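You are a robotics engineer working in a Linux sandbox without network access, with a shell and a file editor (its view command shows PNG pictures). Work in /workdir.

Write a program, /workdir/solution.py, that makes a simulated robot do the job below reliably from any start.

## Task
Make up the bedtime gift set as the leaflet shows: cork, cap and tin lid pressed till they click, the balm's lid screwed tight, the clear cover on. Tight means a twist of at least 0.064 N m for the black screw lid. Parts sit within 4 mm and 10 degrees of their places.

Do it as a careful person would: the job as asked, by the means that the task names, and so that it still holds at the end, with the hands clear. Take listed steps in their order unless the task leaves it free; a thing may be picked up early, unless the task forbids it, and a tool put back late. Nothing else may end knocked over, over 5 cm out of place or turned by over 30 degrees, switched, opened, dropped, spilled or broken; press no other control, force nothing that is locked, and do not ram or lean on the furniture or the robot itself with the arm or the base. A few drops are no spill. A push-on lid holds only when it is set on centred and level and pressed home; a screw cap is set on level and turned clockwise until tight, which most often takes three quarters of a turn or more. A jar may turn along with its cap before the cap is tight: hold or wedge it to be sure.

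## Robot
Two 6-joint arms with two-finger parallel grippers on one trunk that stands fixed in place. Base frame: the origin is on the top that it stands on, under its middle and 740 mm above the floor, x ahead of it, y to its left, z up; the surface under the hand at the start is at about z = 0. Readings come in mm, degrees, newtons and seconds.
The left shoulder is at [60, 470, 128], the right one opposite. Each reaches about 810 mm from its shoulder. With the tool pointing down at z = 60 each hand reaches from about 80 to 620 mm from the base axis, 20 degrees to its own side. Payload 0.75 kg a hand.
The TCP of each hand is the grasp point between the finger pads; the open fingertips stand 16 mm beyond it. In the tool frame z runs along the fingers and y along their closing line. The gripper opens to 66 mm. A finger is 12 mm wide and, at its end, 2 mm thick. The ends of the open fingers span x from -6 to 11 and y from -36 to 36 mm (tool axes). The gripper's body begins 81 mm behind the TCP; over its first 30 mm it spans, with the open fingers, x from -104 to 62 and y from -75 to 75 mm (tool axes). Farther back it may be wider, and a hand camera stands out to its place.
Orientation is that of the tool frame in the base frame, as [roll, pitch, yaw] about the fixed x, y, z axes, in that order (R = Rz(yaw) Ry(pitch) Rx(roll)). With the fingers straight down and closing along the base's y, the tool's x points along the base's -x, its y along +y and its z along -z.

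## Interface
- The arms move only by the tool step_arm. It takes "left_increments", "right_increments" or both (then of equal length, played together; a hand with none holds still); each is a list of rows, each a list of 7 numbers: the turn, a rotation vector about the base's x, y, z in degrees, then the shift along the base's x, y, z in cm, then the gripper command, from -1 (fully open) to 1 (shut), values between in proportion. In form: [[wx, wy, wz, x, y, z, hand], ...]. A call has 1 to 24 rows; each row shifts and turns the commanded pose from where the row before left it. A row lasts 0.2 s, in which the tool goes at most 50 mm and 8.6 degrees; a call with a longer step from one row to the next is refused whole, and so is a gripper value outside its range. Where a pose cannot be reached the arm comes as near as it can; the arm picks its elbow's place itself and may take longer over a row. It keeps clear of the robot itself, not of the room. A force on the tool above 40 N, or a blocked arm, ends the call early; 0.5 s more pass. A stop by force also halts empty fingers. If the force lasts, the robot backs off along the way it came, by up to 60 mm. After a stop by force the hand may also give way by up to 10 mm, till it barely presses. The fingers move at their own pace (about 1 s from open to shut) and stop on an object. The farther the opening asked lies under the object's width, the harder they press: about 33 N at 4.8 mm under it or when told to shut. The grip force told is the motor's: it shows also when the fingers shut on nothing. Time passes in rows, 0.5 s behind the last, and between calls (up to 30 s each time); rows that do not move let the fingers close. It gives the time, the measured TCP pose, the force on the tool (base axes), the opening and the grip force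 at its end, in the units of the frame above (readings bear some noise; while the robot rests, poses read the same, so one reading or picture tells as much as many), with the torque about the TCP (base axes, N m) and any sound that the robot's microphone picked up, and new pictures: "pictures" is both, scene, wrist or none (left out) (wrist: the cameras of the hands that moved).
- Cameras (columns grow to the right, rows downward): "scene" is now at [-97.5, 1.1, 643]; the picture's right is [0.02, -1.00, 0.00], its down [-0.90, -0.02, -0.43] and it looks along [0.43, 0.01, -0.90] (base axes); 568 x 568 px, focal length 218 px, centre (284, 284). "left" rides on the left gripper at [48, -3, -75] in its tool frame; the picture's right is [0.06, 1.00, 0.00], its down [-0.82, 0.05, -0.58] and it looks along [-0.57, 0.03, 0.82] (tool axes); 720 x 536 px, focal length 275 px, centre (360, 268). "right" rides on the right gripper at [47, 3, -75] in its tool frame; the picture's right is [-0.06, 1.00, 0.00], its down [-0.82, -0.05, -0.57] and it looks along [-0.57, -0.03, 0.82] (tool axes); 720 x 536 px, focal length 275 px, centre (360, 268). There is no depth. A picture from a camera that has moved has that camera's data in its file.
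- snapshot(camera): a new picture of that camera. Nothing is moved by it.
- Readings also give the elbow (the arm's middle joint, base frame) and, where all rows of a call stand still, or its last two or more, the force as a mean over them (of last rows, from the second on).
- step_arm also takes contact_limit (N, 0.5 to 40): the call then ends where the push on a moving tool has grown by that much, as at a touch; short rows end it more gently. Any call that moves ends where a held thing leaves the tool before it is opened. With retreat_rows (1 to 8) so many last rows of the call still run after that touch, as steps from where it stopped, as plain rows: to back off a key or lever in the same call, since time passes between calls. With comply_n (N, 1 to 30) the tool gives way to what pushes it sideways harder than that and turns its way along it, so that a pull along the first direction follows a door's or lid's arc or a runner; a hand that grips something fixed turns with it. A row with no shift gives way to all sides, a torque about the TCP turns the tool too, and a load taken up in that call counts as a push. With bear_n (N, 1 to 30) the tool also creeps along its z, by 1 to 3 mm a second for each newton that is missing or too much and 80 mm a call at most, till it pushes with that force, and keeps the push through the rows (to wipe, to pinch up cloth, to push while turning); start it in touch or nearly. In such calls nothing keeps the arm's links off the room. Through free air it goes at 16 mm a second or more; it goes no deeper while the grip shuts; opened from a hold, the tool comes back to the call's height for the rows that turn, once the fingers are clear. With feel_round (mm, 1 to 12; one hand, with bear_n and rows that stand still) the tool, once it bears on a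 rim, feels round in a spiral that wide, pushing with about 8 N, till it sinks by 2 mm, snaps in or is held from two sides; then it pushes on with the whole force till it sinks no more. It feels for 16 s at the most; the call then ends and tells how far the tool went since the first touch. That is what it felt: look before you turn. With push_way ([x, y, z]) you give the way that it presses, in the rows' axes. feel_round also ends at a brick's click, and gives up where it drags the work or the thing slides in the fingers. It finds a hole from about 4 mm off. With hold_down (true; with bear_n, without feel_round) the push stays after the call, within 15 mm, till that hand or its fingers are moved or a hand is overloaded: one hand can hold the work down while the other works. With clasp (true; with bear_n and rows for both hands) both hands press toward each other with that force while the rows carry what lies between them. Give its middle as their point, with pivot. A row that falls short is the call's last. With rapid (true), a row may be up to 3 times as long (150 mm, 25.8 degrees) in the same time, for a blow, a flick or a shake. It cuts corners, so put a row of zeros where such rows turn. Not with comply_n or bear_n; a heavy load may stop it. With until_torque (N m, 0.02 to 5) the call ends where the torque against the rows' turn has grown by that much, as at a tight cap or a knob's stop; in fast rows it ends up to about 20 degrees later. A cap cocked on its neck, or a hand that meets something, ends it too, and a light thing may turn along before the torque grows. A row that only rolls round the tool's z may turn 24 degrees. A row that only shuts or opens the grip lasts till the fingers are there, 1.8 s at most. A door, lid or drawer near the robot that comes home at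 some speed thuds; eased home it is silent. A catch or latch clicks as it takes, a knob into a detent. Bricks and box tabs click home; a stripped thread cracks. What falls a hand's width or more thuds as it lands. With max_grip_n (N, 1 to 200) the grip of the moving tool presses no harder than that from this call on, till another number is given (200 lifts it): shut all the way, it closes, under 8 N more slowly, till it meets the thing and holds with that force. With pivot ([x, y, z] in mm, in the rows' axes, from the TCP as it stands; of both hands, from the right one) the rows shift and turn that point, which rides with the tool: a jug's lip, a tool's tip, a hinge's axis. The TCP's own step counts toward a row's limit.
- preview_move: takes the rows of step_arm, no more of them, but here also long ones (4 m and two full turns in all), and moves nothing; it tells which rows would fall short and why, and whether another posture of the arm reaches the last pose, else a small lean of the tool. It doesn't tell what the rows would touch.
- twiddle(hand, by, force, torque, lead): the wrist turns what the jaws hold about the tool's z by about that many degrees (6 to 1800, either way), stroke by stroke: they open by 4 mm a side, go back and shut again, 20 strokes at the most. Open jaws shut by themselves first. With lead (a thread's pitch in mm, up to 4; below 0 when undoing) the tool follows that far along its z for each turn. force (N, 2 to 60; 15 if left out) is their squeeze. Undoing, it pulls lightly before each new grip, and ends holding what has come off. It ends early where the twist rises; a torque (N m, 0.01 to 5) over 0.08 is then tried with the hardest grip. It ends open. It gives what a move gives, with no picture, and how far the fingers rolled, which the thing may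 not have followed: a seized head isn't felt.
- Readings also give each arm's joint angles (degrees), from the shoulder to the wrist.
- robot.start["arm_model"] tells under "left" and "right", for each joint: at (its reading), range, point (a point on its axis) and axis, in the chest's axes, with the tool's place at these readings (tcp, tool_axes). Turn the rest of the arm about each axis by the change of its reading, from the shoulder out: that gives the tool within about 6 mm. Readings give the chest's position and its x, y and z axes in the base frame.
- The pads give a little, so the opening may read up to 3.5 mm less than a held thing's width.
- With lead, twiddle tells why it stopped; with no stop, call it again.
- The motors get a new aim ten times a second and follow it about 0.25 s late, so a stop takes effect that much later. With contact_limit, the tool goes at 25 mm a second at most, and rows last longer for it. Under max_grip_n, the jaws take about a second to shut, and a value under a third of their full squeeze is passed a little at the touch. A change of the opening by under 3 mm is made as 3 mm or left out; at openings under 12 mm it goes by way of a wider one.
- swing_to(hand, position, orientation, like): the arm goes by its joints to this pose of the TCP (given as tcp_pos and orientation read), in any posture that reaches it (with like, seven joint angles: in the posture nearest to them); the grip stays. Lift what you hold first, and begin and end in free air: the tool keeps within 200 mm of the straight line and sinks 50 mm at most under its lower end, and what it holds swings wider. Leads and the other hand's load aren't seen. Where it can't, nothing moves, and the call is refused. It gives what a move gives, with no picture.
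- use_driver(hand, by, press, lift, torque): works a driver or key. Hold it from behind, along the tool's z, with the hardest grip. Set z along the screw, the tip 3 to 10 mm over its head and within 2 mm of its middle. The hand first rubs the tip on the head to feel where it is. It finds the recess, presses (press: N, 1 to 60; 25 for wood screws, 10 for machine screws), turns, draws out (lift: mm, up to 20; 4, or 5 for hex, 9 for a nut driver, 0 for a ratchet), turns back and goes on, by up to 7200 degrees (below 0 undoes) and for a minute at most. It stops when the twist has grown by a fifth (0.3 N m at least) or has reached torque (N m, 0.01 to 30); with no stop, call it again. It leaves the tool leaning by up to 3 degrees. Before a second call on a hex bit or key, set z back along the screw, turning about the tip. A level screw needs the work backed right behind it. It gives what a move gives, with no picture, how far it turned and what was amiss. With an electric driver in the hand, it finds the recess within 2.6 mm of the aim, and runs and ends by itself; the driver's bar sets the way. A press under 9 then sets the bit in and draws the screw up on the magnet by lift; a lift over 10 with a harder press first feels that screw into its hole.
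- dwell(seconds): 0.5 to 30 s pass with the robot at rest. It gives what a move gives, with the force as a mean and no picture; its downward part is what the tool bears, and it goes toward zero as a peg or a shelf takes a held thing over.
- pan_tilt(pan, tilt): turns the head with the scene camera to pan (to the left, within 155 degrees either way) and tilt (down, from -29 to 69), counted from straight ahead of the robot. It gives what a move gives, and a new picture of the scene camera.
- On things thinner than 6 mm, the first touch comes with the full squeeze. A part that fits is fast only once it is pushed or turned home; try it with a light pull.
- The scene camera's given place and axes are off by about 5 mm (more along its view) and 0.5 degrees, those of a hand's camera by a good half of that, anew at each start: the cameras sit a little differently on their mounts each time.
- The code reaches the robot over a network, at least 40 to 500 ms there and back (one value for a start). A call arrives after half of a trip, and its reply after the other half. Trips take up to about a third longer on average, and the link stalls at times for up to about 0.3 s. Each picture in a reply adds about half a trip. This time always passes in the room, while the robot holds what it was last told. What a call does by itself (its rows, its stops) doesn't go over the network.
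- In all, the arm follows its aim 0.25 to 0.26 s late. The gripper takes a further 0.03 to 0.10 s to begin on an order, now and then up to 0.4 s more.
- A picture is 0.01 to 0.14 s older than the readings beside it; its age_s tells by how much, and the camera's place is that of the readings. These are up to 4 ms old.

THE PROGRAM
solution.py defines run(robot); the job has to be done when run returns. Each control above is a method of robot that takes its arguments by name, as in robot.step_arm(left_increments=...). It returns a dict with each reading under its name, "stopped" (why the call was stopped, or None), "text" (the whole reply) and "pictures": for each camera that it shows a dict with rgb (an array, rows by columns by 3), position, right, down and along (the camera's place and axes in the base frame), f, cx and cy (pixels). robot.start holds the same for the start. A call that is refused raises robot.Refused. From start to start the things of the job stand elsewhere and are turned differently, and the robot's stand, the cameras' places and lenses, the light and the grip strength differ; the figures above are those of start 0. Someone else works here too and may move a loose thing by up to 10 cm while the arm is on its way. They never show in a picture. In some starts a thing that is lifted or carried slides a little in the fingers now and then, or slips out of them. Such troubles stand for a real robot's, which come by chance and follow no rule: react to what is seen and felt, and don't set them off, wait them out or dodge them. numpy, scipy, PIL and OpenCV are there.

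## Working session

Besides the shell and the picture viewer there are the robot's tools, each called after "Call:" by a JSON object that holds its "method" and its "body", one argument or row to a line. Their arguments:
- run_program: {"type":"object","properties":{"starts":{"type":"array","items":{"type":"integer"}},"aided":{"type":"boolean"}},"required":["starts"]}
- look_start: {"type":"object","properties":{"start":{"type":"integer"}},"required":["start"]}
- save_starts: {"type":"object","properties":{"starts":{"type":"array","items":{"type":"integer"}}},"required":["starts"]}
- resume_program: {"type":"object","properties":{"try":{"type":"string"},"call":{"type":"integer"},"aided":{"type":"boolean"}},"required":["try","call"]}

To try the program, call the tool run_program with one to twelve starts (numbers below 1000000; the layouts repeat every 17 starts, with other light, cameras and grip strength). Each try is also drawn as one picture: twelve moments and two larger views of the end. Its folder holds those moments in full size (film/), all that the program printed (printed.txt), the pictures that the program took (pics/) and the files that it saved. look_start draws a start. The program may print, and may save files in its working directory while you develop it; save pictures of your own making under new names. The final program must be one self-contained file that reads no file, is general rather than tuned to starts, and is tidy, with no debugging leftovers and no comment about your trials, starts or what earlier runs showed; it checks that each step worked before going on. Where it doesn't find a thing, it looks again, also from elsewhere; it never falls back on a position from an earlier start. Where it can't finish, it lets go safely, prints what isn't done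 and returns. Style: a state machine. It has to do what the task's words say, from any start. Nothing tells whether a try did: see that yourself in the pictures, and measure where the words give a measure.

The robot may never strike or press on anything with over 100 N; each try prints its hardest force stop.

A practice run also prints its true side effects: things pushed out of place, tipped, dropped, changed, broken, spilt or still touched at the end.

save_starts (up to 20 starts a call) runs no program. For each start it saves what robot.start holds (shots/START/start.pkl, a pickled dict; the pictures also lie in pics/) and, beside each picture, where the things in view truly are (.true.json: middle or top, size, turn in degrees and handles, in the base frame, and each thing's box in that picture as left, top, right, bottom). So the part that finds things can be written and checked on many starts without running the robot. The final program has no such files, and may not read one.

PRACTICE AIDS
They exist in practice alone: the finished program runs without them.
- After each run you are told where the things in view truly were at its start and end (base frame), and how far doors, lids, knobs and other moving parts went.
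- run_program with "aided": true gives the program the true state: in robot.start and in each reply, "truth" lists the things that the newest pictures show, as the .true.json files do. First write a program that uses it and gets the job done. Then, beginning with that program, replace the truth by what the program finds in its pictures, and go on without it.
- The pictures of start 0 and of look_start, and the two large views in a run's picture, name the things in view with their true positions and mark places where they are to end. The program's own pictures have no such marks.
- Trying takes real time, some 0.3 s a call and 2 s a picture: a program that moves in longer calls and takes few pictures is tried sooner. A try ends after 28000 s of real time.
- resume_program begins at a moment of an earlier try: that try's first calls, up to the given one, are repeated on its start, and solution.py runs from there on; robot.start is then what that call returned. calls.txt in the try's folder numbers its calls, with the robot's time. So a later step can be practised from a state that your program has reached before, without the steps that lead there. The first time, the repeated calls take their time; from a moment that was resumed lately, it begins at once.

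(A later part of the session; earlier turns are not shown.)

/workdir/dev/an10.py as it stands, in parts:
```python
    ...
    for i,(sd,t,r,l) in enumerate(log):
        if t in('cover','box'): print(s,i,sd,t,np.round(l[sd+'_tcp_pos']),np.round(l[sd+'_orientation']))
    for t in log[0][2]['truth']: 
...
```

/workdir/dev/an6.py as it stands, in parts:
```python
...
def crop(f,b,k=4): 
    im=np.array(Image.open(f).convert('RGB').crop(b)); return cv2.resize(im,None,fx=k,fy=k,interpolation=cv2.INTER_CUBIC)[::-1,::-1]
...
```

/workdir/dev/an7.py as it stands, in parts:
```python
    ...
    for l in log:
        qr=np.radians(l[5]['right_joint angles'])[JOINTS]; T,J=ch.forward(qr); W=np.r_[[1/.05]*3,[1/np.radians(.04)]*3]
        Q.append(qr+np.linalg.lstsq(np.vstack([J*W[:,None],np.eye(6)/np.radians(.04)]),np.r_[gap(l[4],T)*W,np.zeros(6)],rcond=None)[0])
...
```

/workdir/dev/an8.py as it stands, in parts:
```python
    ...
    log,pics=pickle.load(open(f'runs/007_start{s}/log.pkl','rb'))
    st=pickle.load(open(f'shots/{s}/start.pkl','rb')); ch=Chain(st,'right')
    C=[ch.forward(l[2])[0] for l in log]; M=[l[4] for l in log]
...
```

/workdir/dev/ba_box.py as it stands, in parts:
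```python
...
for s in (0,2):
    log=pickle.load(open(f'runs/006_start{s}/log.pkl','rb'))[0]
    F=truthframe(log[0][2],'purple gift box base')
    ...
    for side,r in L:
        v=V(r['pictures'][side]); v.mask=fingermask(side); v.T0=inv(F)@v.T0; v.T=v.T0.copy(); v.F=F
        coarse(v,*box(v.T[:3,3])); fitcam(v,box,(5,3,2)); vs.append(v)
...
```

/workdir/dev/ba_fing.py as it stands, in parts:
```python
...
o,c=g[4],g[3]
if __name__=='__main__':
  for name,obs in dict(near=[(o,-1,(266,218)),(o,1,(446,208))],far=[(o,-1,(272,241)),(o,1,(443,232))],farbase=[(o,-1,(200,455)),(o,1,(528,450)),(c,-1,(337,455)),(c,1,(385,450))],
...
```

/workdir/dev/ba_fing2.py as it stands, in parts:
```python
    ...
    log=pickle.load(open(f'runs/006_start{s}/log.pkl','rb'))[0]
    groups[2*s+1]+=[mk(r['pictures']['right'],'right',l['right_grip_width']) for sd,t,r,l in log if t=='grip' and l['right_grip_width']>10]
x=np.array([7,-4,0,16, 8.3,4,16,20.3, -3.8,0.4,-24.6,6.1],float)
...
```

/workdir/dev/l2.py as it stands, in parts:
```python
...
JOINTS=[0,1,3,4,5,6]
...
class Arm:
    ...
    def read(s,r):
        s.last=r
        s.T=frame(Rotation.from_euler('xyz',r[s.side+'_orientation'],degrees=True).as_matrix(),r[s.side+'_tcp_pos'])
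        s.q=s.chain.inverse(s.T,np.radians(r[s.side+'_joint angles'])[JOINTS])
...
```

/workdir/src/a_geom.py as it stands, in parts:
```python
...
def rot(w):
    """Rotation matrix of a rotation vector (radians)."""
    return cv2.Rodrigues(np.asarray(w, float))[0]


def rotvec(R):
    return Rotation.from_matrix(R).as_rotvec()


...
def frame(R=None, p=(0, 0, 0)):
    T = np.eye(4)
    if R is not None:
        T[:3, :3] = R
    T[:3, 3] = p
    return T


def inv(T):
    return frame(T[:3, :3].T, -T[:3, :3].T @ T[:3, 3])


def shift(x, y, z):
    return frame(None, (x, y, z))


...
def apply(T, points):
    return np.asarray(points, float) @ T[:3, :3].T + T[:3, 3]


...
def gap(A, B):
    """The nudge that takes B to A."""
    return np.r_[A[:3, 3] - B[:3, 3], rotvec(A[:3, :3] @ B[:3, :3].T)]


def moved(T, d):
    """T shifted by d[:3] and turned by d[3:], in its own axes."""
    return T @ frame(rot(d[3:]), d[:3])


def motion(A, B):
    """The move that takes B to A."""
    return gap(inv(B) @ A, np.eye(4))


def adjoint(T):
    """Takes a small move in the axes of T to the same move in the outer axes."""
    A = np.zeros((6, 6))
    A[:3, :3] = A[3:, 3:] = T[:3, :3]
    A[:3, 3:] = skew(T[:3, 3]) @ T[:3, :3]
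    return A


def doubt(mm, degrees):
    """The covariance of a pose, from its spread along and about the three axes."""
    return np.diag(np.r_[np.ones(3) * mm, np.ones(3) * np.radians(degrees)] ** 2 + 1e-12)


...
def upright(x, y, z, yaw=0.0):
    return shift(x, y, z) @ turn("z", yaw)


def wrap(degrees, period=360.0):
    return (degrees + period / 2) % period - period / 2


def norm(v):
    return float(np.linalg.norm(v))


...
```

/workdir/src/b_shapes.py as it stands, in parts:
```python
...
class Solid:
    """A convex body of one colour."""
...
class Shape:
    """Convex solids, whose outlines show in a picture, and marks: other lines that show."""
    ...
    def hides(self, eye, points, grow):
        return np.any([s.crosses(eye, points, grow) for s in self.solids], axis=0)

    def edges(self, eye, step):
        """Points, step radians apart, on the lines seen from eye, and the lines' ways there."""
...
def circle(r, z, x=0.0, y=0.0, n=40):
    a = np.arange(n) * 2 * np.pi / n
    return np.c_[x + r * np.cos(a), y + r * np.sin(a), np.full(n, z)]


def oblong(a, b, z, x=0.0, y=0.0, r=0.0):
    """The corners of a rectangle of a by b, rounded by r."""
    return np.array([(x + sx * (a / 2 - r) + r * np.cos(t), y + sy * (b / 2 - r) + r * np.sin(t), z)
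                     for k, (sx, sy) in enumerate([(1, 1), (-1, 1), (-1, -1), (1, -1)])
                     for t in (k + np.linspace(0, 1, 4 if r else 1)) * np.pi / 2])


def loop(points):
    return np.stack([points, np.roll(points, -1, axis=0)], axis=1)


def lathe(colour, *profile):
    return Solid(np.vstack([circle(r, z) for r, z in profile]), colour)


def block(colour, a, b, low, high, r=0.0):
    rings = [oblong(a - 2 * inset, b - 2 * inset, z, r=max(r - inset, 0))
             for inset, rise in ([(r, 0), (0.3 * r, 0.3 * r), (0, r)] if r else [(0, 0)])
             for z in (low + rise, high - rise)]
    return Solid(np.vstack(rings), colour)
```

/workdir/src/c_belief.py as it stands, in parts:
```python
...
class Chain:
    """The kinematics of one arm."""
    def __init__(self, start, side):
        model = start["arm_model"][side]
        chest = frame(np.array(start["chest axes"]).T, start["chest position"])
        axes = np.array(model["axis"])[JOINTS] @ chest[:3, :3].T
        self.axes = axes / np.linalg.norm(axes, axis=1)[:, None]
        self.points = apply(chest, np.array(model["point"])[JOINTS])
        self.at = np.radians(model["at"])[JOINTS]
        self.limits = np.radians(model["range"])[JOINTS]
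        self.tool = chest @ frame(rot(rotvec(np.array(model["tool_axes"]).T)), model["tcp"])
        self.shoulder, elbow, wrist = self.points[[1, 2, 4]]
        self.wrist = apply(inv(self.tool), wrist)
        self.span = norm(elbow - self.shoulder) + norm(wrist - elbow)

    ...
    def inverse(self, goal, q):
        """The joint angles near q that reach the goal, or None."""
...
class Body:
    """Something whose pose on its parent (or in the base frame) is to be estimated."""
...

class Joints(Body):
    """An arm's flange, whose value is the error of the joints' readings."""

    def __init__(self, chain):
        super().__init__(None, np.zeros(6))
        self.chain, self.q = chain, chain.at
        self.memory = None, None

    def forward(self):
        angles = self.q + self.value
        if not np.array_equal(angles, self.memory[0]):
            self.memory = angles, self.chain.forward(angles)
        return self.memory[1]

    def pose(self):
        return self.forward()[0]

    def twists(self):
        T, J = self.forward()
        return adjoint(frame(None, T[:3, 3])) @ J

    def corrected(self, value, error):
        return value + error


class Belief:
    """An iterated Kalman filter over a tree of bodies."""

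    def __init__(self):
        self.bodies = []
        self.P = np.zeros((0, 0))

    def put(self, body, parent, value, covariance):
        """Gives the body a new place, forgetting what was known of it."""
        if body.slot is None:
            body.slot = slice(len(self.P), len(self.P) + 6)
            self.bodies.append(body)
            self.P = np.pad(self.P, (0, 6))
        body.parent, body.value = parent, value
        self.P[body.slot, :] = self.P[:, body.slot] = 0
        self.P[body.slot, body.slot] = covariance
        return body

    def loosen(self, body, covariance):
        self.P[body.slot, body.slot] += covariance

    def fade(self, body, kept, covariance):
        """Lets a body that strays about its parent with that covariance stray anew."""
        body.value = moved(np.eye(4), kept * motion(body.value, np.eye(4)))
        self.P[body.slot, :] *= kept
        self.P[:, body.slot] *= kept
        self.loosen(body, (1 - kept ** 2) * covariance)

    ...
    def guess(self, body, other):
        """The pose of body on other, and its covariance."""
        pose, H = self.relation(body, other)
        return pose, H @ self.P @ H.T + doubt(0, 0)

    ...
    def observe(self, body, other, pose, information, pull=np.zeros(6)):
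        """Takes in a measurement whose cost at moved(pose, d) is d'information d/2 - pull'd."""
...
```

```bash
cd /workdir; cat > src/d_parts.py <<'E'


# ---------------------------------------------------------------- the parts of the set

def slab(colour, a, b, low, high, x=0.0, y=0.0):
    return Solid(np.vstack([oblong(a, b, z, x, y) for z in (low, high)]), colour)


def posts(a, b, low, high):
    return np.stack([oblong(a, b, low), oblong(a, b, high)], axis=1)


def roll_on(colour):
    return Shape([lathe(colour, (10, 0), (11, 1), (11, 46), (10.4, 69.4), (9.8, 70))])


FLOOR, BOX_TOP, FOAM_TOP, BOARD_TOP = 6.0, 34.0, 20.0, 12.0

# Where the leaflet has each thing, on the foam: x to the back, y to the left.
HOLES = {"salts jar": (31, 66), "mist bottle": (34, 2), "candle tin": (30, -63),
         "purple roll-on": (-37, 76), "green roll-on": (-37, 33),
         "balm jar": (-35, -19), "tea caddy": (-35, -73)}

SHAPES = {
    "box": Shape(
        [slab("purple", 148, 218, 0, FLOOR)]
        + [slab("purple", 3.1, 206.4, 0, BOX_TOP, x=s * 66.65) for s in (1, -1)]
        + [slab("purple", 136.4, 3.1, 0, BOX_TOP, y=s * 101.65) for s in (1, -1)],
        [loop(oblong(148, 218, z)) for z in (0, FLOOR)]
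        + [loop(oblong(a, a + 70, z)) for a in (136.4, 130.2) for z in (FLOOR, BOX_TOP)]
        + [posts(136.4, 206.4, FLOOR, BOX_TOP)], outlined=False, period=180),
    "foam": Shape(
        [slab("pink", 128, 198, 0, FOAM_TOP)],
        [loop(oblong(128, 198, z)) for z in (0, FOAM_TOP)]
        + [loop(circle(r, FOAM_TOP, *HOLES[name])) for name, r in (
            ("salts jar", 21.6), ("mist bottle", 16.6), ("candle tin", 25.6),
            ("purple roll-on", 11.7), ("green roll-on", 11.7))]
        + [loop(oblong(37.5, 37.5, FOAM_TOP, *HOLES["balm jar"])),
           loop(oblong(41.5, 29.5, FOAM_TOP, *HOLES["tea caddy"]))], outlined=False, period=360),
    "salts jar": Shape([lathe("pale", (18.6, 0), (21, 2.4), (21, 51.3), (18.1, 57)),
                        lathe("pale", (18.1, 57), (18.1, 64))], [loop(circle(14.25, 64))]),
    "mist bottle": Shape([lathe("blue", (13.5, 0), (16, 2.5), (16, 66), (11.5, 72.4)),
                          lathe("gold", (9.1, 72.4), (9.1, 82.3)),
                          lathe("white", (6, 82.3), (6, 90))]),
    "candle tin": Shape([lathe("copper", (23.3, 0), (25, 1.7), (25, 41.3)),
                         lathe("copper", (23.1, 41.3), (23.1, 48))], [loop(circle(22.2, 48))]),
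    "purple roll-on": roll_on("purple"),
    "green roll-on": roll_on("green"),
    "balm jar": Shape([block("yellow", 36, 36, 0, 37.2, 3.4),
                       lathe("yellow", (13.7, 37.2), (13.7, 44.5))],
                      [loop(circle(11.4, 44.5))], period=90),
    "tea caddy": Shape([block("teal", 40, 28, 0, 53, 2.3), block("silver", 40, 28, 51, 60, 2.3)],
                       period=180),
    "cork": Shape([lathe("cork", (13.5, 0), (13.7, 7.8)),
                   lathe("cork", (18.1, 7.8), (18.1, 19.7), (17.3, 20.5))]),
    "spray cap": Shape([lathe("white", (12.5, 0), (12.5, 24), (11.5, 25))]),
    "tin lid": Shape([lathe("copper", (26, 0), (26, 11), (25, 12))]),
    "screw lid": Shape([lathe("black", (17, 0), (17, 12.5), (16.5, 13))]),
}


def fingers(opening):
    """The fingers, in the tool frame, with the edges of them that the hand's camera sees."""
    blade = [(7.9, 0, 17.06), (-1.1, 0, 17.06), (7.9, 2.3, 17.06), (-1.1, 2.3, 17.06),
             (9.2, 0.4, 13), (9.2, 3.95, 13), (-2.9, 0.4, 13), (-2.9, 3.95, 13),
             (16.9, 4.1, -25), (16.9, 20.3, -25), (-16.6, 20.3, -25),
             (-23.8, 6.1, -45), (-23.8, 29, -45), (20, 6.1, -45), (20, 29, -45)]
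    root = [(x, y, z) for x in (-30, 23) for y in (5, 60) for z in (-40, -81)]
    lines = [[(6.5, -0.07, 17.06), (0.3, -0.07, 17.06)],
             [(9.2, 3.95, 13), (16.9, 20.31, -25)], [(-2.89, 0.39, 13), (-23.77, 6.11, -45)]]
    sides = [lambda p, s=s: (np.array(p) + (0, opening / 2, 0)) * (1, s, 1) for s in (1, -1)]
    return Shape([Solid(side(p), "black") for side in sides for p in (blade, root)],
                 [side(lines) for side in sides], outlined=False, period=360)


class Part(Body):
    def __init__(self, name, shape):
        super().__init__()
        self.name, self.shape = name, shape
E
cat > src/e_view.py <<'E'


# ---------------------------------------------------------------- matching shapes to pictures

def camera_pose(picture):
    axes = np.array([picture["right"], picture["down"], picture["along"]]).T
    return frame(rot(rotvec(axes)), picture["position"])


def sample(image, at):
    """The image's values at these pixel positions; zero outside it."""
    at = np.asarray(at, np.float32)
    flat = at.reshape(-1, 2)
    rows = np.pad(flat, ((0, -len(flat) % 256 or 256), (0, 0))).reshape(-1, 256, 2)
    values = cv2.remap(image, rows, None, cv2.INTER_LINEAR)
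    return values.reshape(-1, *image.shape[2:])[:len(flat)].reshape(at.shape[:-1] + image.shape[2:])


class Match:
    """A pose of a shape in a camera's axes, and how the picture bears it out."""

    def __init__(self, pose, support=0.0, count=0, information=None, pull=None, surprise=0.0):
        self.pose, self.support, self.count = pose, support, count
        self.information, self.pull, self.surprise = information, pull, surprise


class View:
    """One picture, with the body of the camera that took it."""

    def __init__(self, picture, camera):
        self.camera = camera
        self.rgb = picture["rgb"]
        self.f = picture["f"]
        self.centre = np.array([picture["cx"], picture["cy"]]) - 0.5
        self.size = np.array(self.rgb.shape[1::-1])
        self.image = cv2.GaussianBlur(self.rgb.astype(np.float32), (0, 0), 0.6)
        tone = np.log(cv2.GaussianBlur(self.image, (0, 0), 0.6) + 25)
        gx, gy = cv2.Sobel(tone, -1, 1, 0) / 8, cv2.Sobel(tone, -1, 0, 1) / 8
        xx, yy, xy = ((a * b) @ np.ones(3, np.float32) for a, b in ((gx, gx), (gy, gy), (gx, gy)))
        self.grain = {0: np.dstack([xx - yy, 2 * xy]) / (xx + yy + np.float32(0.035 ** 2))[..., None]}

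    def project(self, points):
        return self.f * points[..., :2] / np.maximum(points[..., 2:], 1) + self.centre

    def agreement(self, pixels, normals, blur):
        """Near 1 where an edge runs across the normal, near -1 where one runs along it."""
        if blur not in self.grain:
            self.grain[blur] = cv2.GaussianBlur(self.grain[0], (0, 0), blur) * max(1, 0.6 * blur)
        nx, ny = normals[..., 0], normals[..., 1]
        grain = sample(self.grain[blur], pixels)
        return grain[..., 0] * (nx * nx - ny * ny) + grain[..., 1] * 2 * nx * ny

    def shown(self, pose, points, blockers):
        """Which points of a thing at this pose are in the picture and not hidden."""
        points = apply(pose, points)
        pixels = self.project(points)
        free = (points[:, 2] > 15) & ((pixels > 4) & (pixels < self.size - 5)).all(1)
        for shape, place in blockers:
            free[free] = ~shape.hides(place[:3, 3], apply(place, points[free]), 0.6)
        return free

    def lines(self, shape, pose, blockers, most=320):
        eye = inv(pose)[:3, 3]
        step = 2.5 * max(1, shape.radius * self.f / norm(eye) / 70) / self.f
        points, ways = shape.edges(eye, step)
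        keep = np.flatnonzero(self.shown(pose, points, blockers))
        keep = keep[np.linspace(0, len(keep) - 1, min(most, len(keep))).astype(int)]
        return points[keep], ways[keep]

    def trace(self, pose, points, ways):
        """The points' pixels, the lines' normals there, and the pixels' moves per move of the pose."""
        seen = apply(pose, points)
        lens = np.zeros((len(seen), 2, 3))
        lens[:, 0, 0] = lens[:, 1, 1] = 1
        lens[:, :, 2] = -seen[:, :2] / seen[:, 2:]
        by_shift = (lens * (self.f / seen[:, 2])[:, None, None]) @ pose[:3, :3]
        along = np.einsum("nij,nj->ni", by_shift, ways)
        along /= np.linalg.norm(along, axis=1)[:, None] + 1e-9
        moves = np.concatenate([by_shift, np.cross(points[:, None], by_shift)], axis=2)
        return self.project(seen), along[:, ::-1] * (1, -1), moves

    def snap(self, pixels, normals, reach):
        """How far along the normals the nearest clear edges lie, and how clear they are."""
        steps = np.arange(-reach - 1, reach + 1.01, 0.5)
        across = pixels[:, None] + normals[:, None] * steps[:, None]
        beside = normals[:, None, ::-1] * (1.3, -1.3)
        colours = sum(sample(self.image, across + k * beside) for k in (-1, 0, 1)) / 3
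        slope = np.linalg.norm(colours[:, 2:] - colours[:, :-2], axis=2)
        left, middle, right = slope[:, :-2], slope[:, 1:-1], slope[:, 2:]
        steps = steps[2:-2]
        merit = np.sqrt(middle) * (middle >= left) * (middle > right) * np.exp(-(steps / reach) ** 2)
        best = np.arange(len(pixels)), merit.argmax(1)
        a, b, c = left[best], middle[best], right[best]
        offsets = steps[best[1]] + 0.5 * np.clip(0.5 * (a - c) / (a - 2 * b + c - 1e-6), -0.5, 0.5)
        return offsets, (merit[best] > 0) * b ** 2 / (b ** 2 + 6.0 ** 2)

    def candidates(self, shape, pose, covariance, blockers):
        """The few poses within the doubt whose lines lie best on edges of the picture."""
        points, ways = self.lines(shape, pose, blockers, most=110)
        if len(points) < 12:
            return []
        pixels, normals, moves = self.trace(pose, points, ways)
        root = np.linalg.cholesky(covariance)
        across = np.einsum("ni,nij->nj", normals, moves) @ root
        _, reach, axes = np.linalg.svd(across / np.sqrt(len(points)), full_matrices=False)
        if reach[0] < 0.7:
            return [pose]
        basis = root @ axes.T * (reach > 0.15)
        if not shape.period:
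            basis[5] = 0
        flow = (moves @ basis).reshape(-1, 6).astype(np.float32)
        dice = np.random.default_rng(0)
        best, width = np.zeros((1, 6)), np.full(6, 1.5)
        for blur in [b for b in (4, 2) if reach[0] > 1.5 * b] + [1]:
            tries = best[dice.integers(len(best), size=1500)] + dice.normal(size=(1500, 6)) * width
            tries = np.vstack([best, tries])
            shifted = pixels + (tries.astype(np.float32) @ flow.T).reshape(len(tries), -1, 2)
            score = self.agreement(shifted, normals, blur).mean(1) - 0.004 * (tries ** 2).sum(1)
            best = tries[distinct(tries * reach, score, 1.5 * blur, 12 if blur > 1 else 3)]
            width = np.minimum(0.6 * blur / (reach + 1e-9), 0.7)
        return [moved(pose, basis @ b) for b in best]

    def polish(self, shape, pose, expected, covariance, blockers):
        """Settles the pose on the picture's edges, held by what was expected."""
        stiffness = np.linalg.inv(covariance)
        for reach, renew in ((3.5, True), (2.5, False), (2, True), (1.5, False)):
            if renew:
                points, ways = self.lines(shape, pose, blockers)
                if len(points) < 12:
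                    return Match(pose)
            pixels, normals, moves = self.trace(pose, points, ways)
            offsets, clarity = self.snap(pixels, normals, reach)
            A = np.einsum("ni,nij->nj", normals, moves)
            astray, step = motion(pose, expected), np.zeros(6)
            for _ in range(4):
                misses = offsets - A @ step
                weights = clarity / (1 + (misses / (0.25 * reach)) ** 2) / 0.3 ** 2 * min(1, 40 / len(A))
                information = A.T @ (A * weights[:, None])
                step = np.linalg.solve(information + stiffness,
                                       A.T @ (weights * offsets) - stiffness @ astray)
            pose = moved(pose, step)
        misses = offsets - A @ step
        agreement = np.clip(self.agreement(pixels + moves @ step, normals, 0), 0, 1)
        support = np.mean(np.sqrt(agreement) * np.exp(-(misses / 0.9) ** 2) * (clarity > 0))
        return Match(pose, support, len(A), information, A.T @ (weights * misses),
                     (astray + step) @ stiffness @ (astray + step))

    def match(self, shape, expected, covariance, blockers):
        matches = [self.polish(shape, pose, expected, covariance, blockers)
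                   for pose in self.candidates(shape, expected, covariance, blockers)]
        return max(matches, key=lambda m: m.support - 0.004 * m.surprise, default=Match(expected))


def distinct(points, scores, apart, count):
    """The indices of the best points that lie at least so far from one another."""
    scores, chosen = np.array(scores, float), []
    while len(chosen) < count and len(scores) and scores.max() > -np.inf:
        chosen.append(scores.argmax())
        scores[np.linalg.norm(points - points[chosen[-1]], axis=1) < apart] = -np.inf
    return chosen
E
cat > dev/off.py <<'E'
"""offline harness"""
import sys,glob,pickle,time,json
for f in sorted(glob.glob('/workdir/src/*.py')): exec(compile(open(f).read(),f,'exec'),globals())
np.set_printoptions(precision=2,suppress=True,linewidth=200,sign=' ')
TRUE={'box':'purple gift box base','foam':'pink foam insert','salts jar':'bath salts jar','mist bottle':'pillow mist bottle','candle tin':'travel candle tin','purple roll-on':'purple roll-on oil','green roll-on':'green roll-on oil','balm jar':'square balm jar','tea caddy':'teal tea caddy','cork':'cork stopper','spray cap':'white spray cap','tin lid':'copper tin lid','screw lid':'black screw lid','cover':'clear gift cover'}
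def tpose(truth,n):
    t=[t for t in truth if t['name']==TRUE[n]]
    if not t: return None
    t=t[0]; return upright(*t['centre'][:2],t['foot_top_z'][0],wrap(t['yaw']+90,180))
def overlay(view,items,crop=None,k=2,gam=.7):
    im=cv2.resize((255*(view.rgb/255.)**gam).astype(np.uint8),None,fx=k,fy=k,interpolation=cv2.INTER_CUBIC)
    for pts,col in items:
        for u in (pts+.5)*k-.5:
            if np.abs(u).max()<5000: cv2.circle(im,tuple(np.int32(u*16)),16,col,-1,cv2.LINE_AA,4)
    if crop: im=im[crop[1]*k:crop[3]*k,crop[0]*k:crop[2]*k]
    return np.ascontiguousarray(im[...,::-1])
E
cat > dev/t1.py <<'E'
from off import *
MOUNT={'left':frame(rot(np.radians([-28.1,-26.45,83.65])),[47.6,-2.8,-75.15]),'right':frame(rot(np.radians([-26.86,-28.54,90.22])),[47.5,2.7,-75.1])}
def reading(r,side): return frame(Rotation.from_euler('xyz',r[side+'_orientation'],degrees=True).as_matrix(),r[side+'_tcp_pos'])
s=int(sys.argv[1]); st=pickle.load(open(f'shots/{s}/start.pkl','rb')); log=pickle.load(open(f'runs/006_start{s}/log.pkl','rb'))[0]
B=Belief(); A={}; rng=np.random.default_rng(0)
SL=doubt(.5,.15)
for side in('left','right'):
    j=Joints(Chain(st,side)); B.put(j,None,np.zeros(6),np.eye(6)*np.radians(1.8)**2)
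    h=B.put(Body(),j,np.eye(4),SL)
    c=B.put(Body(),h,inv(reading(st,side))@camera_pose(st['pictures'][side]),doubt(2.5,.25))
    f=B.put(Part('fingers',fingers(66)),h,np.eye(4),doubt(.4,.1)); A[side]=(j,h,c,f)
truth=json.load(open(f'shots/{s}/pics/000_scene.true.json'))['things']
parts={n:B.put(Part(n,SHAPES[n]),None,shift(*rng.normal(size=2)*3,0)@tpose(truth,n),doubt((5,5,.2),(.05,.05,3))) for n in SHAPES}
def setq(side,r):
    j=A[side][0]; q=j.chain.inverse(reading(r,side),np.radians(r[side+'_joint angles'])[JOINTS]); d=np.degrees(norm(q-j.q)); j.q=q
    B.fade(A[side][1],np.exp(-d/60),SL); A[side][3].shape=fingers(r[side+'_grip_width'])
def fit(v,p,side,quiet=False):
    pose,C=B.guess(p,v.camera); bl=[(o.shape,inv(o.pose())@v.camera.pose()) for o in [*parts.values(),A[side][3]] if o is not p]
    t=time.process_time(); m=v.match(p.shape,pose,C,bl)
    if m.count:
        d=motion(m.pose,pose)
        if not quiet: print(f'   {p.name:15s} sup {m.support:.2f} n {m.count:3d} sur {m.surprise:5.1f} d',d[:3],np.degrees(d[3:]),f'{time.process_time()-t:.2f}s')
        if m.support>.35:
            R=doubt(.1,.1); G=np.linalg.inv(np.eye(6)+m.information@R); B.observe(p,v.camera,m.pose,G@m.information,G@m.pull)
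    return m
if __name__=='__main__':
  for side in A:
    setq(side,st); v=View(st['pictures'][side],A[side][2]); fit(v,A[side][3],side)
  for i,(side,tag,r,last) in enumerate(log):
    if tag in('grip','scene','cover') or (s==2 and side=='left' and i>18): continue
    print(i,side,tag); setq(side,last); v=View(r['pictures'][side],A[side][2])
    for n in {'foam':['foam'],'box':['box'],'goods':list(SHAPES)[2:]}[tag]: fit(v,parts[n],side,tag=='goods' and i not in(33,34,40))
  for side in A: print(np.degrees(A[side][0].value))
  for n in parts: d=gap(parts[n].pose(),tpose(truth,n)); print(n,d[:3],np.degrees(d[3:]))
E
cd dev; python t1.py 0
```

```text
   fingers         sup 0.91 n  52 sur   1.0 d [-0.14 -1.87 -0.13] [ 0.13  0.06  0.14] 0.11s
   fingers         sup 0.96 n  52 sur   8.8 d [-3.71 -0.88  2.48] [-0.59  0.15  0.1 ] 0.11s
0 left foam
   foam            sup 0.93 n 296 sur   1.7 d [-6.16 10.07 -0.82] [ 1.62  0.92 -3.39] 0.16s
1 left foam
   foam            sup 0.93 n 305 sur   2.0 d [ 0.   -2.47  0.31] [-0.62 -0.06  0.22] 0.11s
2 left foam
   foam            sup 0.96 n 252 sur   2.0 d [ 0.59  0.1   0.17] [ 0.01 -0.01  0.02] 0.04s
3 left foam
   foam            sup 0.97 n 148 sur   1.8 d [-0.01  0.15 -0.71] [ 0.06 -0.04  0.11] 0.09s
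4 left foam
   foam            sup 0.95 n 272 sur   1.5 d [ 0.49  0.14  0.33] [-0.03  0.07 -0.06] 0.10s
5 left foam
   foam            sup 0.94 n 271 sur   1.6 d [ 0.23 -0.49  0.59] [-0.12 -0.   -0.  ] 0.10s
6 left foam
   foam            sup 0.94 n 320 sur   2.0 d [ 0.57 -0.69  0.16] [-0.11 -0.05 -0.06] 0.04s
7 left foam
   foam            sup 0.95 n 286 sur   1.2 d [ 0.15 -0.25 -0.52] [-0.02 -0.    0.09] 0.10s
8 left foam
   foam            sup 0.93 n 258 sur   0.6 d [ 0.11 -0.23  0.01] [ 0.06  0.01  0.01] 0.10s
9 left foam
   foam            sup 0.94 n 320 sur   5.2 d [-0.85  0.88 -0.05] [ 0.17  0.11  0.04] 0.04s
10 left foam
   foam            sup 0.93 n 286 sur   0.5 d [ 0.42  0.08 -0.05] [ 0.03 -0.08 -0.07] 0.11s
11 left foam
   foam            sup 0.94 n 278 sur   2.4 d [-0.2   0.46 -0.42] [ 0.1   0.09  0.04] 0.10s
12 left foam
   foam            sup 0.91 n 243 sur   3.3 d [ 0.09  0.21 -0.39] [-0.    0.09  0.09] 0.04s
13 left foam
   foam            sup 0.94 n 282 sur   0.3 d [ 0.19 -0.2   0.14] [-0.02 -0.05  0.02] 0.03s
21 left box
   box             sup 0.74 n 320 sur  16.4 d [ 2.59  0.32 -6.61] [ 0.27 -0.04 -0.09] 0.17s
22 left box
   box             sup 0.78 n 320 sur   2.8 d [-0.07 -0.89  0.32] [ 0.02 -0.06  0.04] 0.04s
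23 left box
   box             sup 0.75 n 320 sur   2.4 d [ 0.55 -0.26 -0.19] [ 0.16 -0.05 -0.07] 0.12s
24 left box
   box             sup 0.72 n 320 sur   0.9 d [ 0.21  0.29 -0.26] [ 0.13 -0.01 -0.  ] 0.12s
25 left box
   box             sup 0.66 n 258 sur   3.4 d [-0.53  0.06 -0.99] [ 0.12  0.09  0.01] 0.11s
26 left box
   box             sup 0.68 n 320 sur   1.7 d [ 0.34  0.07 -0.42] [-0.03 -0.05  0.03] 0.12s
27 left box
   box             sup 0.62 n 320 sur  30.4 d [ 0.97  2.55 -2.57] [ 0.36  0.    0.11] 0.12s
33 right goods
   salts jar       sup 0.89 n  79 sur   2.8 d [-9.28  8.16 -3.77] [ 1.43  2.03 -0.17] 0.13s
   mist bottle     sup 0.61 n  62 sur   2.4 d [-4.99 -3.15 -0.17] [ 0.03 -0.23 -0.19] 0.09s
   candle tin      sup 0.60 n  93 sur   1.8 d [ 0.03  4.77 -1.04] [-0.02  0.15 -0.21] 0.07s
   purple roll-on  sup 0.72 n  28 sur   1.6 d [ 3.98 -3.51  0.11] [ 0.04  0.15  0.52] 0.05s
   green roll-on   sup 0.68 n  34 sur   1.0 d [ 5.59  1.25 -0.02] [ 0.01 -0.03  0.4 ] 0.05s
   balm jar        sup 0.77 n  70 sur   1.4 d [ 3.34  0.59  0.  ] [-0.04 -0.1   1.33] 0.07s
   tea caddy       sup 0.63 n  69 sur   2.0 d [-0.98 -0.81  0.02] [ 0.16  0.01  1.36] 0.07s
   tin lid         sup 0.81 n  25 sur   0.5 d [-1.28 -3.2  -0.16] [-0.01  0.    0.45] 0.05s
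   screw lid       sup 0.84 n  19 sur   1.0 d [-4.27 -2.8   0.13] [-0.    0.    0.67] 0.05s
34 right goods
   salts jar       sup 0.85 n  86 sur   4.4 d [ 0.93  1.27  0.51] [ 0.14 -0.04  0.6 ] 0.06s
   mist bottle     sup 0.64 n  62 sur   0.3 d [ 0.04 -0.08  0.08] [-0.04 -0.02  0.39] 0.02s
   candle tin      sup 0.74 n  44 sur   0.3 d [-0.09  0.12  0.08] [ 0.02  0.02  0.23] 0.02s
   purple roll-on  sup 0.57 n  36 sur   1.4 d [ 0.24 -0.14 -0.05] [-0.    0.04 -0.29] 0.02s
   balm jar        sup 0.86 n  77 sur   1.6 d [-0.21  0.03  0.09] [-0.04 -0.02  0.02] 0.02s
   tea caddy       sup 0.48 n  77 sur   1.4 d [ 0.15 -0.01 -0.13] [ 0.08 -0.01 -0.1 ] 0.02s
   cork            sup 0.87 n  38 sur   2.4 d [-1.03 -5.63 -0.46] [ 0.02 -0.03  0.87] 0.06s
   spray cap       sup 0.96 n  29 sur   1.1 d [-0.65 -5.14 -0.08] [ 0.   -0.   -0.54] 0.05s
   tin lid         sup 0.76 n  53 sur   6.4 d [ 0.33  0.11 -0.92] [-0.07 -0.03 -0.25] 0.02s
   screw lid       sup 0.67 n  36 sur   0.7 d [-0.03  0.09  0.22] [-0.   -0.01  0.65] 0.02s
35 right goods
36 right goods
37 right goods
38 right goods
39 right goods
40 right goods
   salts jar       sup 0.85 n  96 sur   1.5 d [-0.12  0.41  0.33] [ 0.08  0.03 -0.15] 0.08s
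   mist bottle     sup 0.66 n  59 sur   0.2 d [ 0.04 -0.08 -0.03] [-0.01 -0.   -0.3 ] 0.03s
   candle tin      sup 0.75 n 111 sur   0.4 d [ 0.   -0.04 -0.19] [-0.01  0.    0.09] 0.03s
   green roll-on   sup 0.72 n  49 sur   0.6 d [ 0.09 -0.05 -0.15] [-0.   -0.04 -0.19] 0.02s
   balm jar        sup 0.91 n  90 sur   0.8 d [-0.08  0.04  0.13] [-0.01 -0.04 -0.02] 0.03s
   tea caddy       sup 0.53 n  94 sur   2.4 d [ 0.1  -0.04 -0.04] [ 0.08  0.02  0.03] 0.02s
   spray cap       sup 0.96 n  28 sur   0.6 d [ 0.07 -0.01 -0.16] [-0.   -0.01  0.02] 0.02s
   tin lid         sup 0.70 n  62 sur   2.0 d [ 0.08  0.06 -0.33] [-0.04 -0.03 -0.04] 0.02s
   screw lid       sup 0.82 n  43 sur   0.4 d [-0.02 -0.05  0.08] [ 0.    0.01 -0.14] 0.02s
41 right goods
42 right goods
43 right goods
44 right goods
45 right box
   box             sup 0.85 n 289 sur   8.0 d [-2.61  1.12  1.03] [-0.08  0.05  0.81] 0.12s
46 right box
   box             sup 0.84 n 320 sur   1.6 d [ 0.08  0.02  0.13] [ 0.    0.04  0.17] 0.04s
47 right box
   box             sup 0.86 n 278 sur   0.5 d [-0.19  0.03  0.12] [-0.01  0.04  0.07] 0.03s
48 right box
   box             sup 0.85 n 312 sur   0.2 d [ 0.   -0.06  0.01] [ 0.05  0.    0.01] 0.11s
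49 right box
   box             sup 0.83 n 290 sur   2.3 d [ 0.1  -0.11  0.66] [ 0.02 -0.    0.08] 0.10s
50 right box
   box             sup 0.84 n 320 sur   1.6 d [-0.1  -0.32 -0.42] [-0.05  0.01  0.02] 0.04s
51 right box
   box             sup 0.85 n 311 sur   0.9 d [-0.05  0.37  0.19] [ 0.02  0.    0.12] 0.12s
52 right box
   box             sup 0.70 n 320 sur   2.0 d [ 0.76  0.1   0.52] [ 0.01 -0.12 -0.03] 0.12s
53 right box
   box             sup 0.83 n 287 sur   0.5 d [-0.55 -0.14  0.12] [-0.02  0.07  0.01] 0.03s
[-0.18 -0.53  0.14  1.19 -1.19  2.56]
[ 0.73  0.04 -0.06 -2.14 -0.99  1.74]
box [ 1.9  -1.36 -0.11] [ 0.01 -0.02 -0.06]
foam [ 2.93 -0.53  0.25] [ 0.01 -0.11 -0.56]
salts jar [ 2.48 -1.17  0.66] [ 0.05  0.08 -1.52]
mist bottle [ 2.64 -1.14 -0.12] [ 0.04 -0.01 -1.56]
candle tin [ 3.09 -1.2  -0.19] [ 0.02  0.05 -0.94]
purple roll-on [ 2.21 -1.43  0.06] [-0.01  0.06 -0.11]
green roll-on [ 3.58 -0.6  -0.11] [ 0.02 -0.02 -0.27]
balm jar [ 2.8  -1.68  0.03] [-0.03 -0.05 -0.28]
tea caddy [ 2.84 -1.16  0.04] [ 0.07 -0.06  0.26]
cork [ 2.72 -1.84 -0.49] [ 0.   0.   0.6]
spray cap [ 2.53 -0.71  0.24] [-0.01  0.02 -0.7 ]
tin lid [ 2.9  -0.77 -0.3 ] [-0.01 -0.    0.45]
screw lid [ 2.62 -1.13 -0.12] [ 0.    0.    0.91]
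```

```bash
cd /workdir; python - <<'E'
s=open('src/c_belief.py').read()
a=s.index('class Joints(Body):'); b=s.index('class Belief:')
s=s[:a]+'''class Joints(Body):
    """An arm's end. Its value is the joints' error: six fixed parts and six that grow with load."""

    def __init__(self, chain):
        super().__init__()
        self.chain = chain
        self.read(chain.at)

    def read(self, q):
        self.q, self.levers, self.memory = q, self.levers_at(q), (None, None)

    def levers_at(self, q):
        T, J = self.chain.forward(q)
        return (J[2] + np.cross(J[3:].T, -100 * T[:3, 2])[:, 2]) / 1000

    def error_at(self, q):
        return self.value[:6] + self.value[6:] * self.levers_at(q)

    def forward(self):
        angles = self.q + self.value[:6] + self.value[6:] * self.levers
        if not np.array_equal(angles, self.memory[0]):
            self.memory = angles, self.chain.forward(angles)
        return self.memory[1]

    def pose(self):
        return self.forward()[0]

    def twists(self):
        T, J = self.forward()
        return adjoint(frame(None, T[:3, 3])) @ np.hstack([J, J * self.levers])

    def corrected(self, value, error):
        return value + error


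'''+s[b:]
s=s.replace("slice(len(self.P), len(self.P) + 6)","slice(len(self.P), len(self.P) + len(covariance))").replace("np.pad(self.P, (0, 6))","np.pad(self.P, (0, len(covariance)))")
open('src/c_belief.py','w').write(s)
s=open('dev/t1.py').read()
s=s.replace("np.zeros(6),np.eye(6)*np.radians(1.8)**2)","np.zeros(12),np.diag(np.radians([1.8]*6+[.01,3,3,6,6,.01]))**2)").replace("j.q=q","j.read(q)")
open('dev/t1.py','w').write(s)
E
cd dev; python t1.py 0 | grep -A1 -E "box$|^\[" | grep -v -E "^--|box$"; python t1.py 2 | grep  -E "^   (box|foam)|^\[|^[a-z]" 
```

```text
   box             sup 0.74 n 320 sur   4.7 d [  0.63   1.56 -11.02] [ 0.91  0.23 -0.25] 0.15s
   box             sup 0.78 n 320 sur   3.8 d [ 0.32 -0.83  0.72] [-0.03 -0.14  0.04] 0.11s
   box             sup 0.75 n 320 sur   0.9 d [ 0.48 -0.27  0.15] [ 0.02 -0.08 -0.06] 0.11s
   box             sup 0.72 n 320 sur   0.4 d [ 0.4   0.11 -0.06] [-0.01 -0.04  0.01] 0.11s
   box             sup 0.66 n 259 sur   3.8 d [ 0.13 -0.6  -1.02] [ 0.01  0.01  0.03] 0.10s
   box             sup 0.67 n 320 sur   4.4 d [ 0.52 -0.41 -0.84] [ 0.04 -0.08  0.01] 0.11s
   box             sup 0.63 n 320 sur  25.1 d [ 0.55  2.14 -2.68] [ 0.34  0.08  0.13] 0.11s
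   box             sup 0.85 n 289 sur   8.3 d [-2.74  1.84  1.19] [-0.02  0.03  0.87] 0.13s
   box             sup 0.84 n 320 sur   2.1 d [-0.24 -0.07  0.21] [-0.01  0.08  0.18] 0.04s
   box             sup 0.86 n 278 sur   0.3 d [-0.03  0.13  0.05] [-0.    0.02  0.06] 0.04s
   box             sup 0.85 n 312 sur   0.2 d [ 0.07  0.07 -0.06] [ 0.07 -0.   -0.01] 0.11s
   box             sup 0.84 n 290 sur   2.0 d [ 0.11 -0.06  0.63] [ 0.03 -0.    0.07] 0.11s
   box             sup 0.85 n 320 sur   2.2 d [-0.39 -0.6  -0.34] [-0.08  0.07  0.  ] 0.04s
   box             sup 0.85 n 311 sur   0.8 d [-0.11  0.4   0.07] [ 0.02  0.02  0.11] 0.10s
   box             sup 0.70 n 320 sur   2.2 d [ 0.87  0.22  0.56] [ 0.02 -0.14 -0.01] 0.11s
   box             sup 0.83 n 287 sur   0.4 d [-0.5  -0.1   0.08] [-0.01  0.06  0.01] 0.03s
[-0.18  0.1  -0.38  1.19 -1.14  2.54  0.    0.95 -0.79 -2.89  1.08 -0.  ]
[ 0.65 -0.04 -0.31 -2.14 -1.02  1.69  0.   -0.1  -1.1  -0.03  2.82  0.  ]
box [ 2.35 -1.99 -0.05] [-0.01 -0.02 -0.09]
   foam            sup 0.96 n 320 sur   1.7 d [ 5.4   2.96 -2.14] [ 1.02 -1.63 -0.52] 0.11s
   foam            sup 0.96 n 308 sur   0.5 d [-0.31  0.76 -0.39] [ 0.19 -0.05  0.01] 0.08s
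   foam            sup 0.94 n 279 sur   2.6 d [-0.06  0.67 -0.51] [ 0.13  0.07  0.06] 0.06s
   foam            sup 0.93 n 162 sur   5.7 d [ 1.14 -1.21  0.77] [-0.22 -0.3   0.01] 0.06s
   foam            sup 0.96 n 281 sur   3.1 d [-1.08 -0.02 -0.4 ] [-0.01  0.21  0.05] 0.07s
   foam            sup 0.96 n 262 sur   2.3 d [-0.55  0.3  -0.79] [ 0.03  0.11 -0.06] 0.07s
   foam            sup 0.95 n 320 sur   2.4 d [ 1.47 -0.49 -0.12] [-0.12 -0.21  0.04] 0.07s
   foam            sup 0.95 n 295 sur   1.4 d [ 0.43  0.84  0.19] [ 0.09 -0.07  0.05] 0.07s
   foam            sup 0.95 n 269 sur   0.9 d [ 0.31  0.62  0.01] [ 0.1  -0.08 -0.01] 0.02s
   foam            sup 0.95 n 320 sur   1.2 d [ 0.55 -0.25 -0.2 ] [-0.12 -0.12 -0.01] 0.02s
   foam            sup 0.96 n 320 sur   0.5 d [-0.26 -0.44 -0.11] [-0.06  0.03 -0.04] 0.07s
   foam            sup 0.92 n 300 sur   3.0 d [ 0.25  0.63 -0.52] [ 0.11  0.09  0.07] 0.07s
   foam            sup 0.81 n 261 sur   5.6 d [ 0.64 -0.17  0.24] [-0.03 -0.08  0.09] 0.07s
   foam            sup 0.96 n 320 sur   1.7 d [-0.58 -0.08  0.34] [-0.01  0.08 -0.1 ] 0.07s
   box             sup 0.81 n 287 sur   0.7 d [ 2.52  0.6   0.07] [-0.07 -0.03  1.5 ] 0.09s
   box             sup 0.82 n 320 sur   0.5 d [ 0.17  0.03  0.02] [-0.11 -0.01 -0.03] 0.08s
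   box             sup 0.80 n 278 sur   1.2 d [-0.05 -0.33  0.29] [-0.09  0.01  0.05] 0.03s
   box             sup 0.76 n 315 sur   1.0 d [-0.11 -0.41 -0.26] [-0.05  0.1   0.02] 0.08s
   box             sup 0.79 n 312 sur   0.3 d [ 0.14  0.09  0.2 ] [ 0.   -0.01 -0.02] 0.08s
   box             sup 0.82 n 320 sur   1.2 d [-0.19  0.4   0.21] [-0.04  0.02 -0.02] 0.03s
   box             sup 0.81 n 320 sur   2.2 d [-0.19 -1.03  0.27] [-0.2   0.08 -0.05] 0.08s
   box             sup 0.66 n 320 sur   7.2 d [ 1.78  0.28  0.93] [ 0.02 -0.26 -0.04] 0.09s
   box             sup 0.80 n 286 sur   1.7 d [-0.88 -0.44 -0.08] [-0.08  0.11 -0.02] 0.03s
[-1.13  0.1  -0.36  1.87  0.63 -0.53  0.    1.   -1.1  -2.17 -2.41 -0.  ]
[ 2.33 -0.75  0.75 -3.77 -2.86  2.2   0.   -1.14  1.39 -5.05 -1.14 -0.  ]
box [ 3.36  1.35  0.07] [-0.02  0.01  1.4 ]
foam [-0.32  0.57 -0.04] [ 0.   -0.03  0.22]
salts jar [ 7.1   4.11  0.49] [ 0.02  0.08 -0.46]
mist bottle [ 5.25  4.73 -0.11] [ 0.03 -0.02  2.8 ]
candle tin [ 4.2   4.9  -0.31] [ 0.04  0.01 -1.15]
purple roll-on [ 7.57  1.9  -0.04] [-0.07  0.04  0.03]
green roll-on [ 4.39  3.13 -0.17] [ 0.05 -0.01  0.38]
balm jar [ 6.35  2.84  0.06] [-0.04 -0.08  0.75]
tea caddy [ 5.59  3.17  0.09] [ 0.11 -0.03  1.58]
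cork [ 7.2   0.38 -0.42] [-0.    0.   -0.19]
spray cap [ 4.63  1.1   0.2 ] [ 0.    0.02  0.07]
tin lid [ 3.12  4.4  -0.19] [-0.   -0.   -1.62]
screw lid [ 5.72  1.33  0.1 ] [ 0.01 -0.    0.51]
```

```bash
cd /workdir/dev; cat > t2.py <<'E'
import t1,off
from t1 import *
from scipy.optimize import least_squares
# free camera fits, then regress arm models
D={}
for side in A:
    setq(side,st); v=View(st['pictures'][side],A[side][2]); fit(v,A[side][3],side,True)
for i,(side,tag,r,last) in enumerate(log):
    if tag in('grip','scene','cover') or (s==2 and side=='left' and i>18): continue
    setq(side,last); v=View(r['pictures'][side],A[side][2]); B.loosen(A[side][1],doubt(2,.5))
    for n in {'foam':['foam'],'box':['box'],'goods':list(SHAPES)[2:]}[tag]: m=fit(v,parts[n],side,True)
    ref={'foam':'foam','box':'box','goods':'balm jar'}[tag]
    rel,C=B.guess(parts[ref],v.camera)
    D.setdefault(side,[]).append((i,ref,A[side][0].q.copy(),rel,C+doubt(.15,.04),gap(camera_pose(r['pictures'][side]),reading(last,side)@MOUNT[side])))
for side,L in D.items():
  J=A[side][0]; refs=sorted({l[1] for l in L}); M=A[side][2].value
  for mode in('none','lin','sign','both'):
    def res(x):
        o=[]
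        for i,ref,q,rel,C,_ in L:
            lv=J.levers_at(q); e=x[:6]+x[6:12]*lv*(mode in('lin','both'))+x[12:18]*np.tanh(lv/.005)*(mode in('sign','both'))
            cam=J.chain.forward(q+e)[0]@moved(M,x[18:24]); k=24+6*refs.index(ref)
            o.append(np.linalg.solve(np.linalg.cholesky(C),motion(inv(cam)@moved(parts[ref].pose(),x[k:k+6]),rel)))
        return np.r_[np.concatenate(o),x[:6]/.03,x[6:12]/.1,x[12:18]/.02,x[18:24]/np.r_[1,1,1,.005,.005,.005],x[24:]/np.tile([5,5,.5,.003,.003,.05],len(refs))]
    o=least_squares(res,np.zeros(24+6*len(refs)),x_scale='jac'); e=np.linalg.norm(o.fun[:6*len(L)].reshape(-1,6),axis=1)
    print(side,mode,round(2*o.cost),np.degrees(o.x[:18]),'\n   ',np.round(e).astype(int))
E
python t2.py 0; python t2.py 2
```

```text
left none 189 [ 0.08 -0.22 -0.23  0.95 -1.22  2.29  0.   -0.    0.    0.    0.    0.    0.   -0.    0.   -0.    0.    0.  ] 
    [ 1  2  1  2  2  4  1  1  3  2  1  2  3  1  3  3  1  2  3  4  7]
left lin 167 [ 0.08 -0.58 -0.48  0.96 -1.26  2.28 -0.   -0.53 -1.38 -0.99  2.13  0.    0.    0.   -0.   -0.    0.    0.  ] 
    [ 2  3  1  2  2  3  2  1  3  2  1  1  2  1  2  2  1  2  2  4  7]
left sign 185 [ 0.08 -0.15 -0.15  0.95 -1.19  2.27 -0.    0.   -0.    0.    0.   -0.    0.    0.07  0.07 -0.02  0.02  0.01] 
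    [ 1  2  1  2  2  4  1  1  3  3  2  2  3  1  2  2  1  2  3  4  7]
left both 167 [ 0.08 -0.42 -0.32  0.96 -1.26  2.26 -0.   -0.57 -1.35 -0.14  2.03  0.   -0.    0.18  0.14 -0.02 -0.    0.02] 
    [ 2  3  1  2  2  3  2  1  3  2  1  1  2  1  2  2  1  1  2  4  7]
right none 108 [ 0.68 -0.18  0.22 -2.1  -1.24  1.54 -0.    0.   -0.    0.   -0.    0.   -0.   -0.    0.   -0.    0.   -0.  ] 
    [ 2  3  3  2  3  4  2  2  3  2  2  2  1  1  2  1  3  2  1  1  1]
right lin 100 [ 0.68  0.11  0.31 -2.09 -1.21  1.52  0.    0.39  0.54  0.88  1.57  0.   -0.    0.    0.   -0.   -0.   -0.  ] 
    [ 2  3  2  2  2  4  2  2  3  2  2  2  1  1  2  2  3  2  1  1  1]
right sign 103 [ 0.66 -0.1   0.18 -2.07 -1.24  1.5   0.   -0.   -0.    0.    0.   -0.   -0.    0.04 -0.08  0.01  0.05  0.04] 
    [ 2  3  2  2  3  4  2  2  2  2  2  2  1  1  2  2  3  2  1  1  1]
right both 99 [ 0.67  0.06  0.2  -2.08 -1.23  1.51  0.    0.38  0.4   2.06  0.86  0.    0.   -0.03 -0.09 -0.03  0.03  0.02] 
    [ 2  3  2  2  2  4  2  2  3  2  2  2  1  1  2  2  3  2  1  1  1]
left none 124 [-0.78 -0.05  0.12  1.79  0.6  -0.65 -0.   -0.    0.   -0.    0.    0.   -0.   -0.    0.    0.    0.   -0.  ] 
    [ 2  2  3  6  2  4  2  1  3  0  2  3  2  1]
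left lin 100 [-0.8   0.51 -1.    1.83  0.41 -0.56 -0.    1.38 -2.65  0.38 -0.89 -0.    0.   -0.   -0.   -0.    0.    0.  ] 
    [ 2  3  4  5  2  4  2  1  2  1  2  3  2  1]
left sign 108 [-0.78 -0.17  0.03  1.79  0.6  -0.55 -0.   -0.    0.    0.   -0.    0.    0.    0.08 -0.01 -0.04 -0.11 -0.03] 
    [ 2  3  3  5  1  3  1  1  3  1  2  4  1  2]
left both 86 [-0.76  0.06 -0.5   1.78  0.49 -0.58  0.    0.48 -1.97 -5.47  6.32 -0.   -0.   -0.03  0.22  0.1  -0.19 -0.02] 
    [ 2  3  3  4  1  3  1  1  1  1  2  4  3  1]
right none 160 [ 2.02 -0.07  0.07 -3.65 -3.2   2.19  0.   -0.   -0.    0.   -0.    0.   -0.    0.   -0.   -0.    0.    0.  ] 
    [ 3  3  4  1  2  5  3  2  1  2  2  3  2  1  1  3  1  1  2  3  1]
right lin 135 [ 2.02  0.34  0.11 -3.65 -3.08  2.14  0.    0.63  0.64 -1.98  0.65 -0.   -0.   -0.   -0.    0.   -0.    0.  ] 
    [ 3  3  4  1  2  4  3  2  1  2  2  3  2  1  1  2  2  1  2  2  1]
right sign 149 [ 2.   -0.05  0.05 -3.63 -3.17  2.13  0.    0.    0.   -0.   -0.    0.    0.    0.02 -0.02 -0.05  0.02 -0.03] 
    [ 3  3  4  1  1  5  3  2  1  2  2  3  3  1  1  2  2  2  2  3  1]
right both 132 [ 2.02  0.23  0.08 -3.64 -3.08  2.15 -0.    0.63  0.6  -1.84  2.91 -0.01 -0.   -0.1  -0.03 -0.   -0.07 -0.04] 
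    [ 3  3  4  1  2  4  3  2  1  2  2  3  2  2  1  2  2  1  2  2  1]
```

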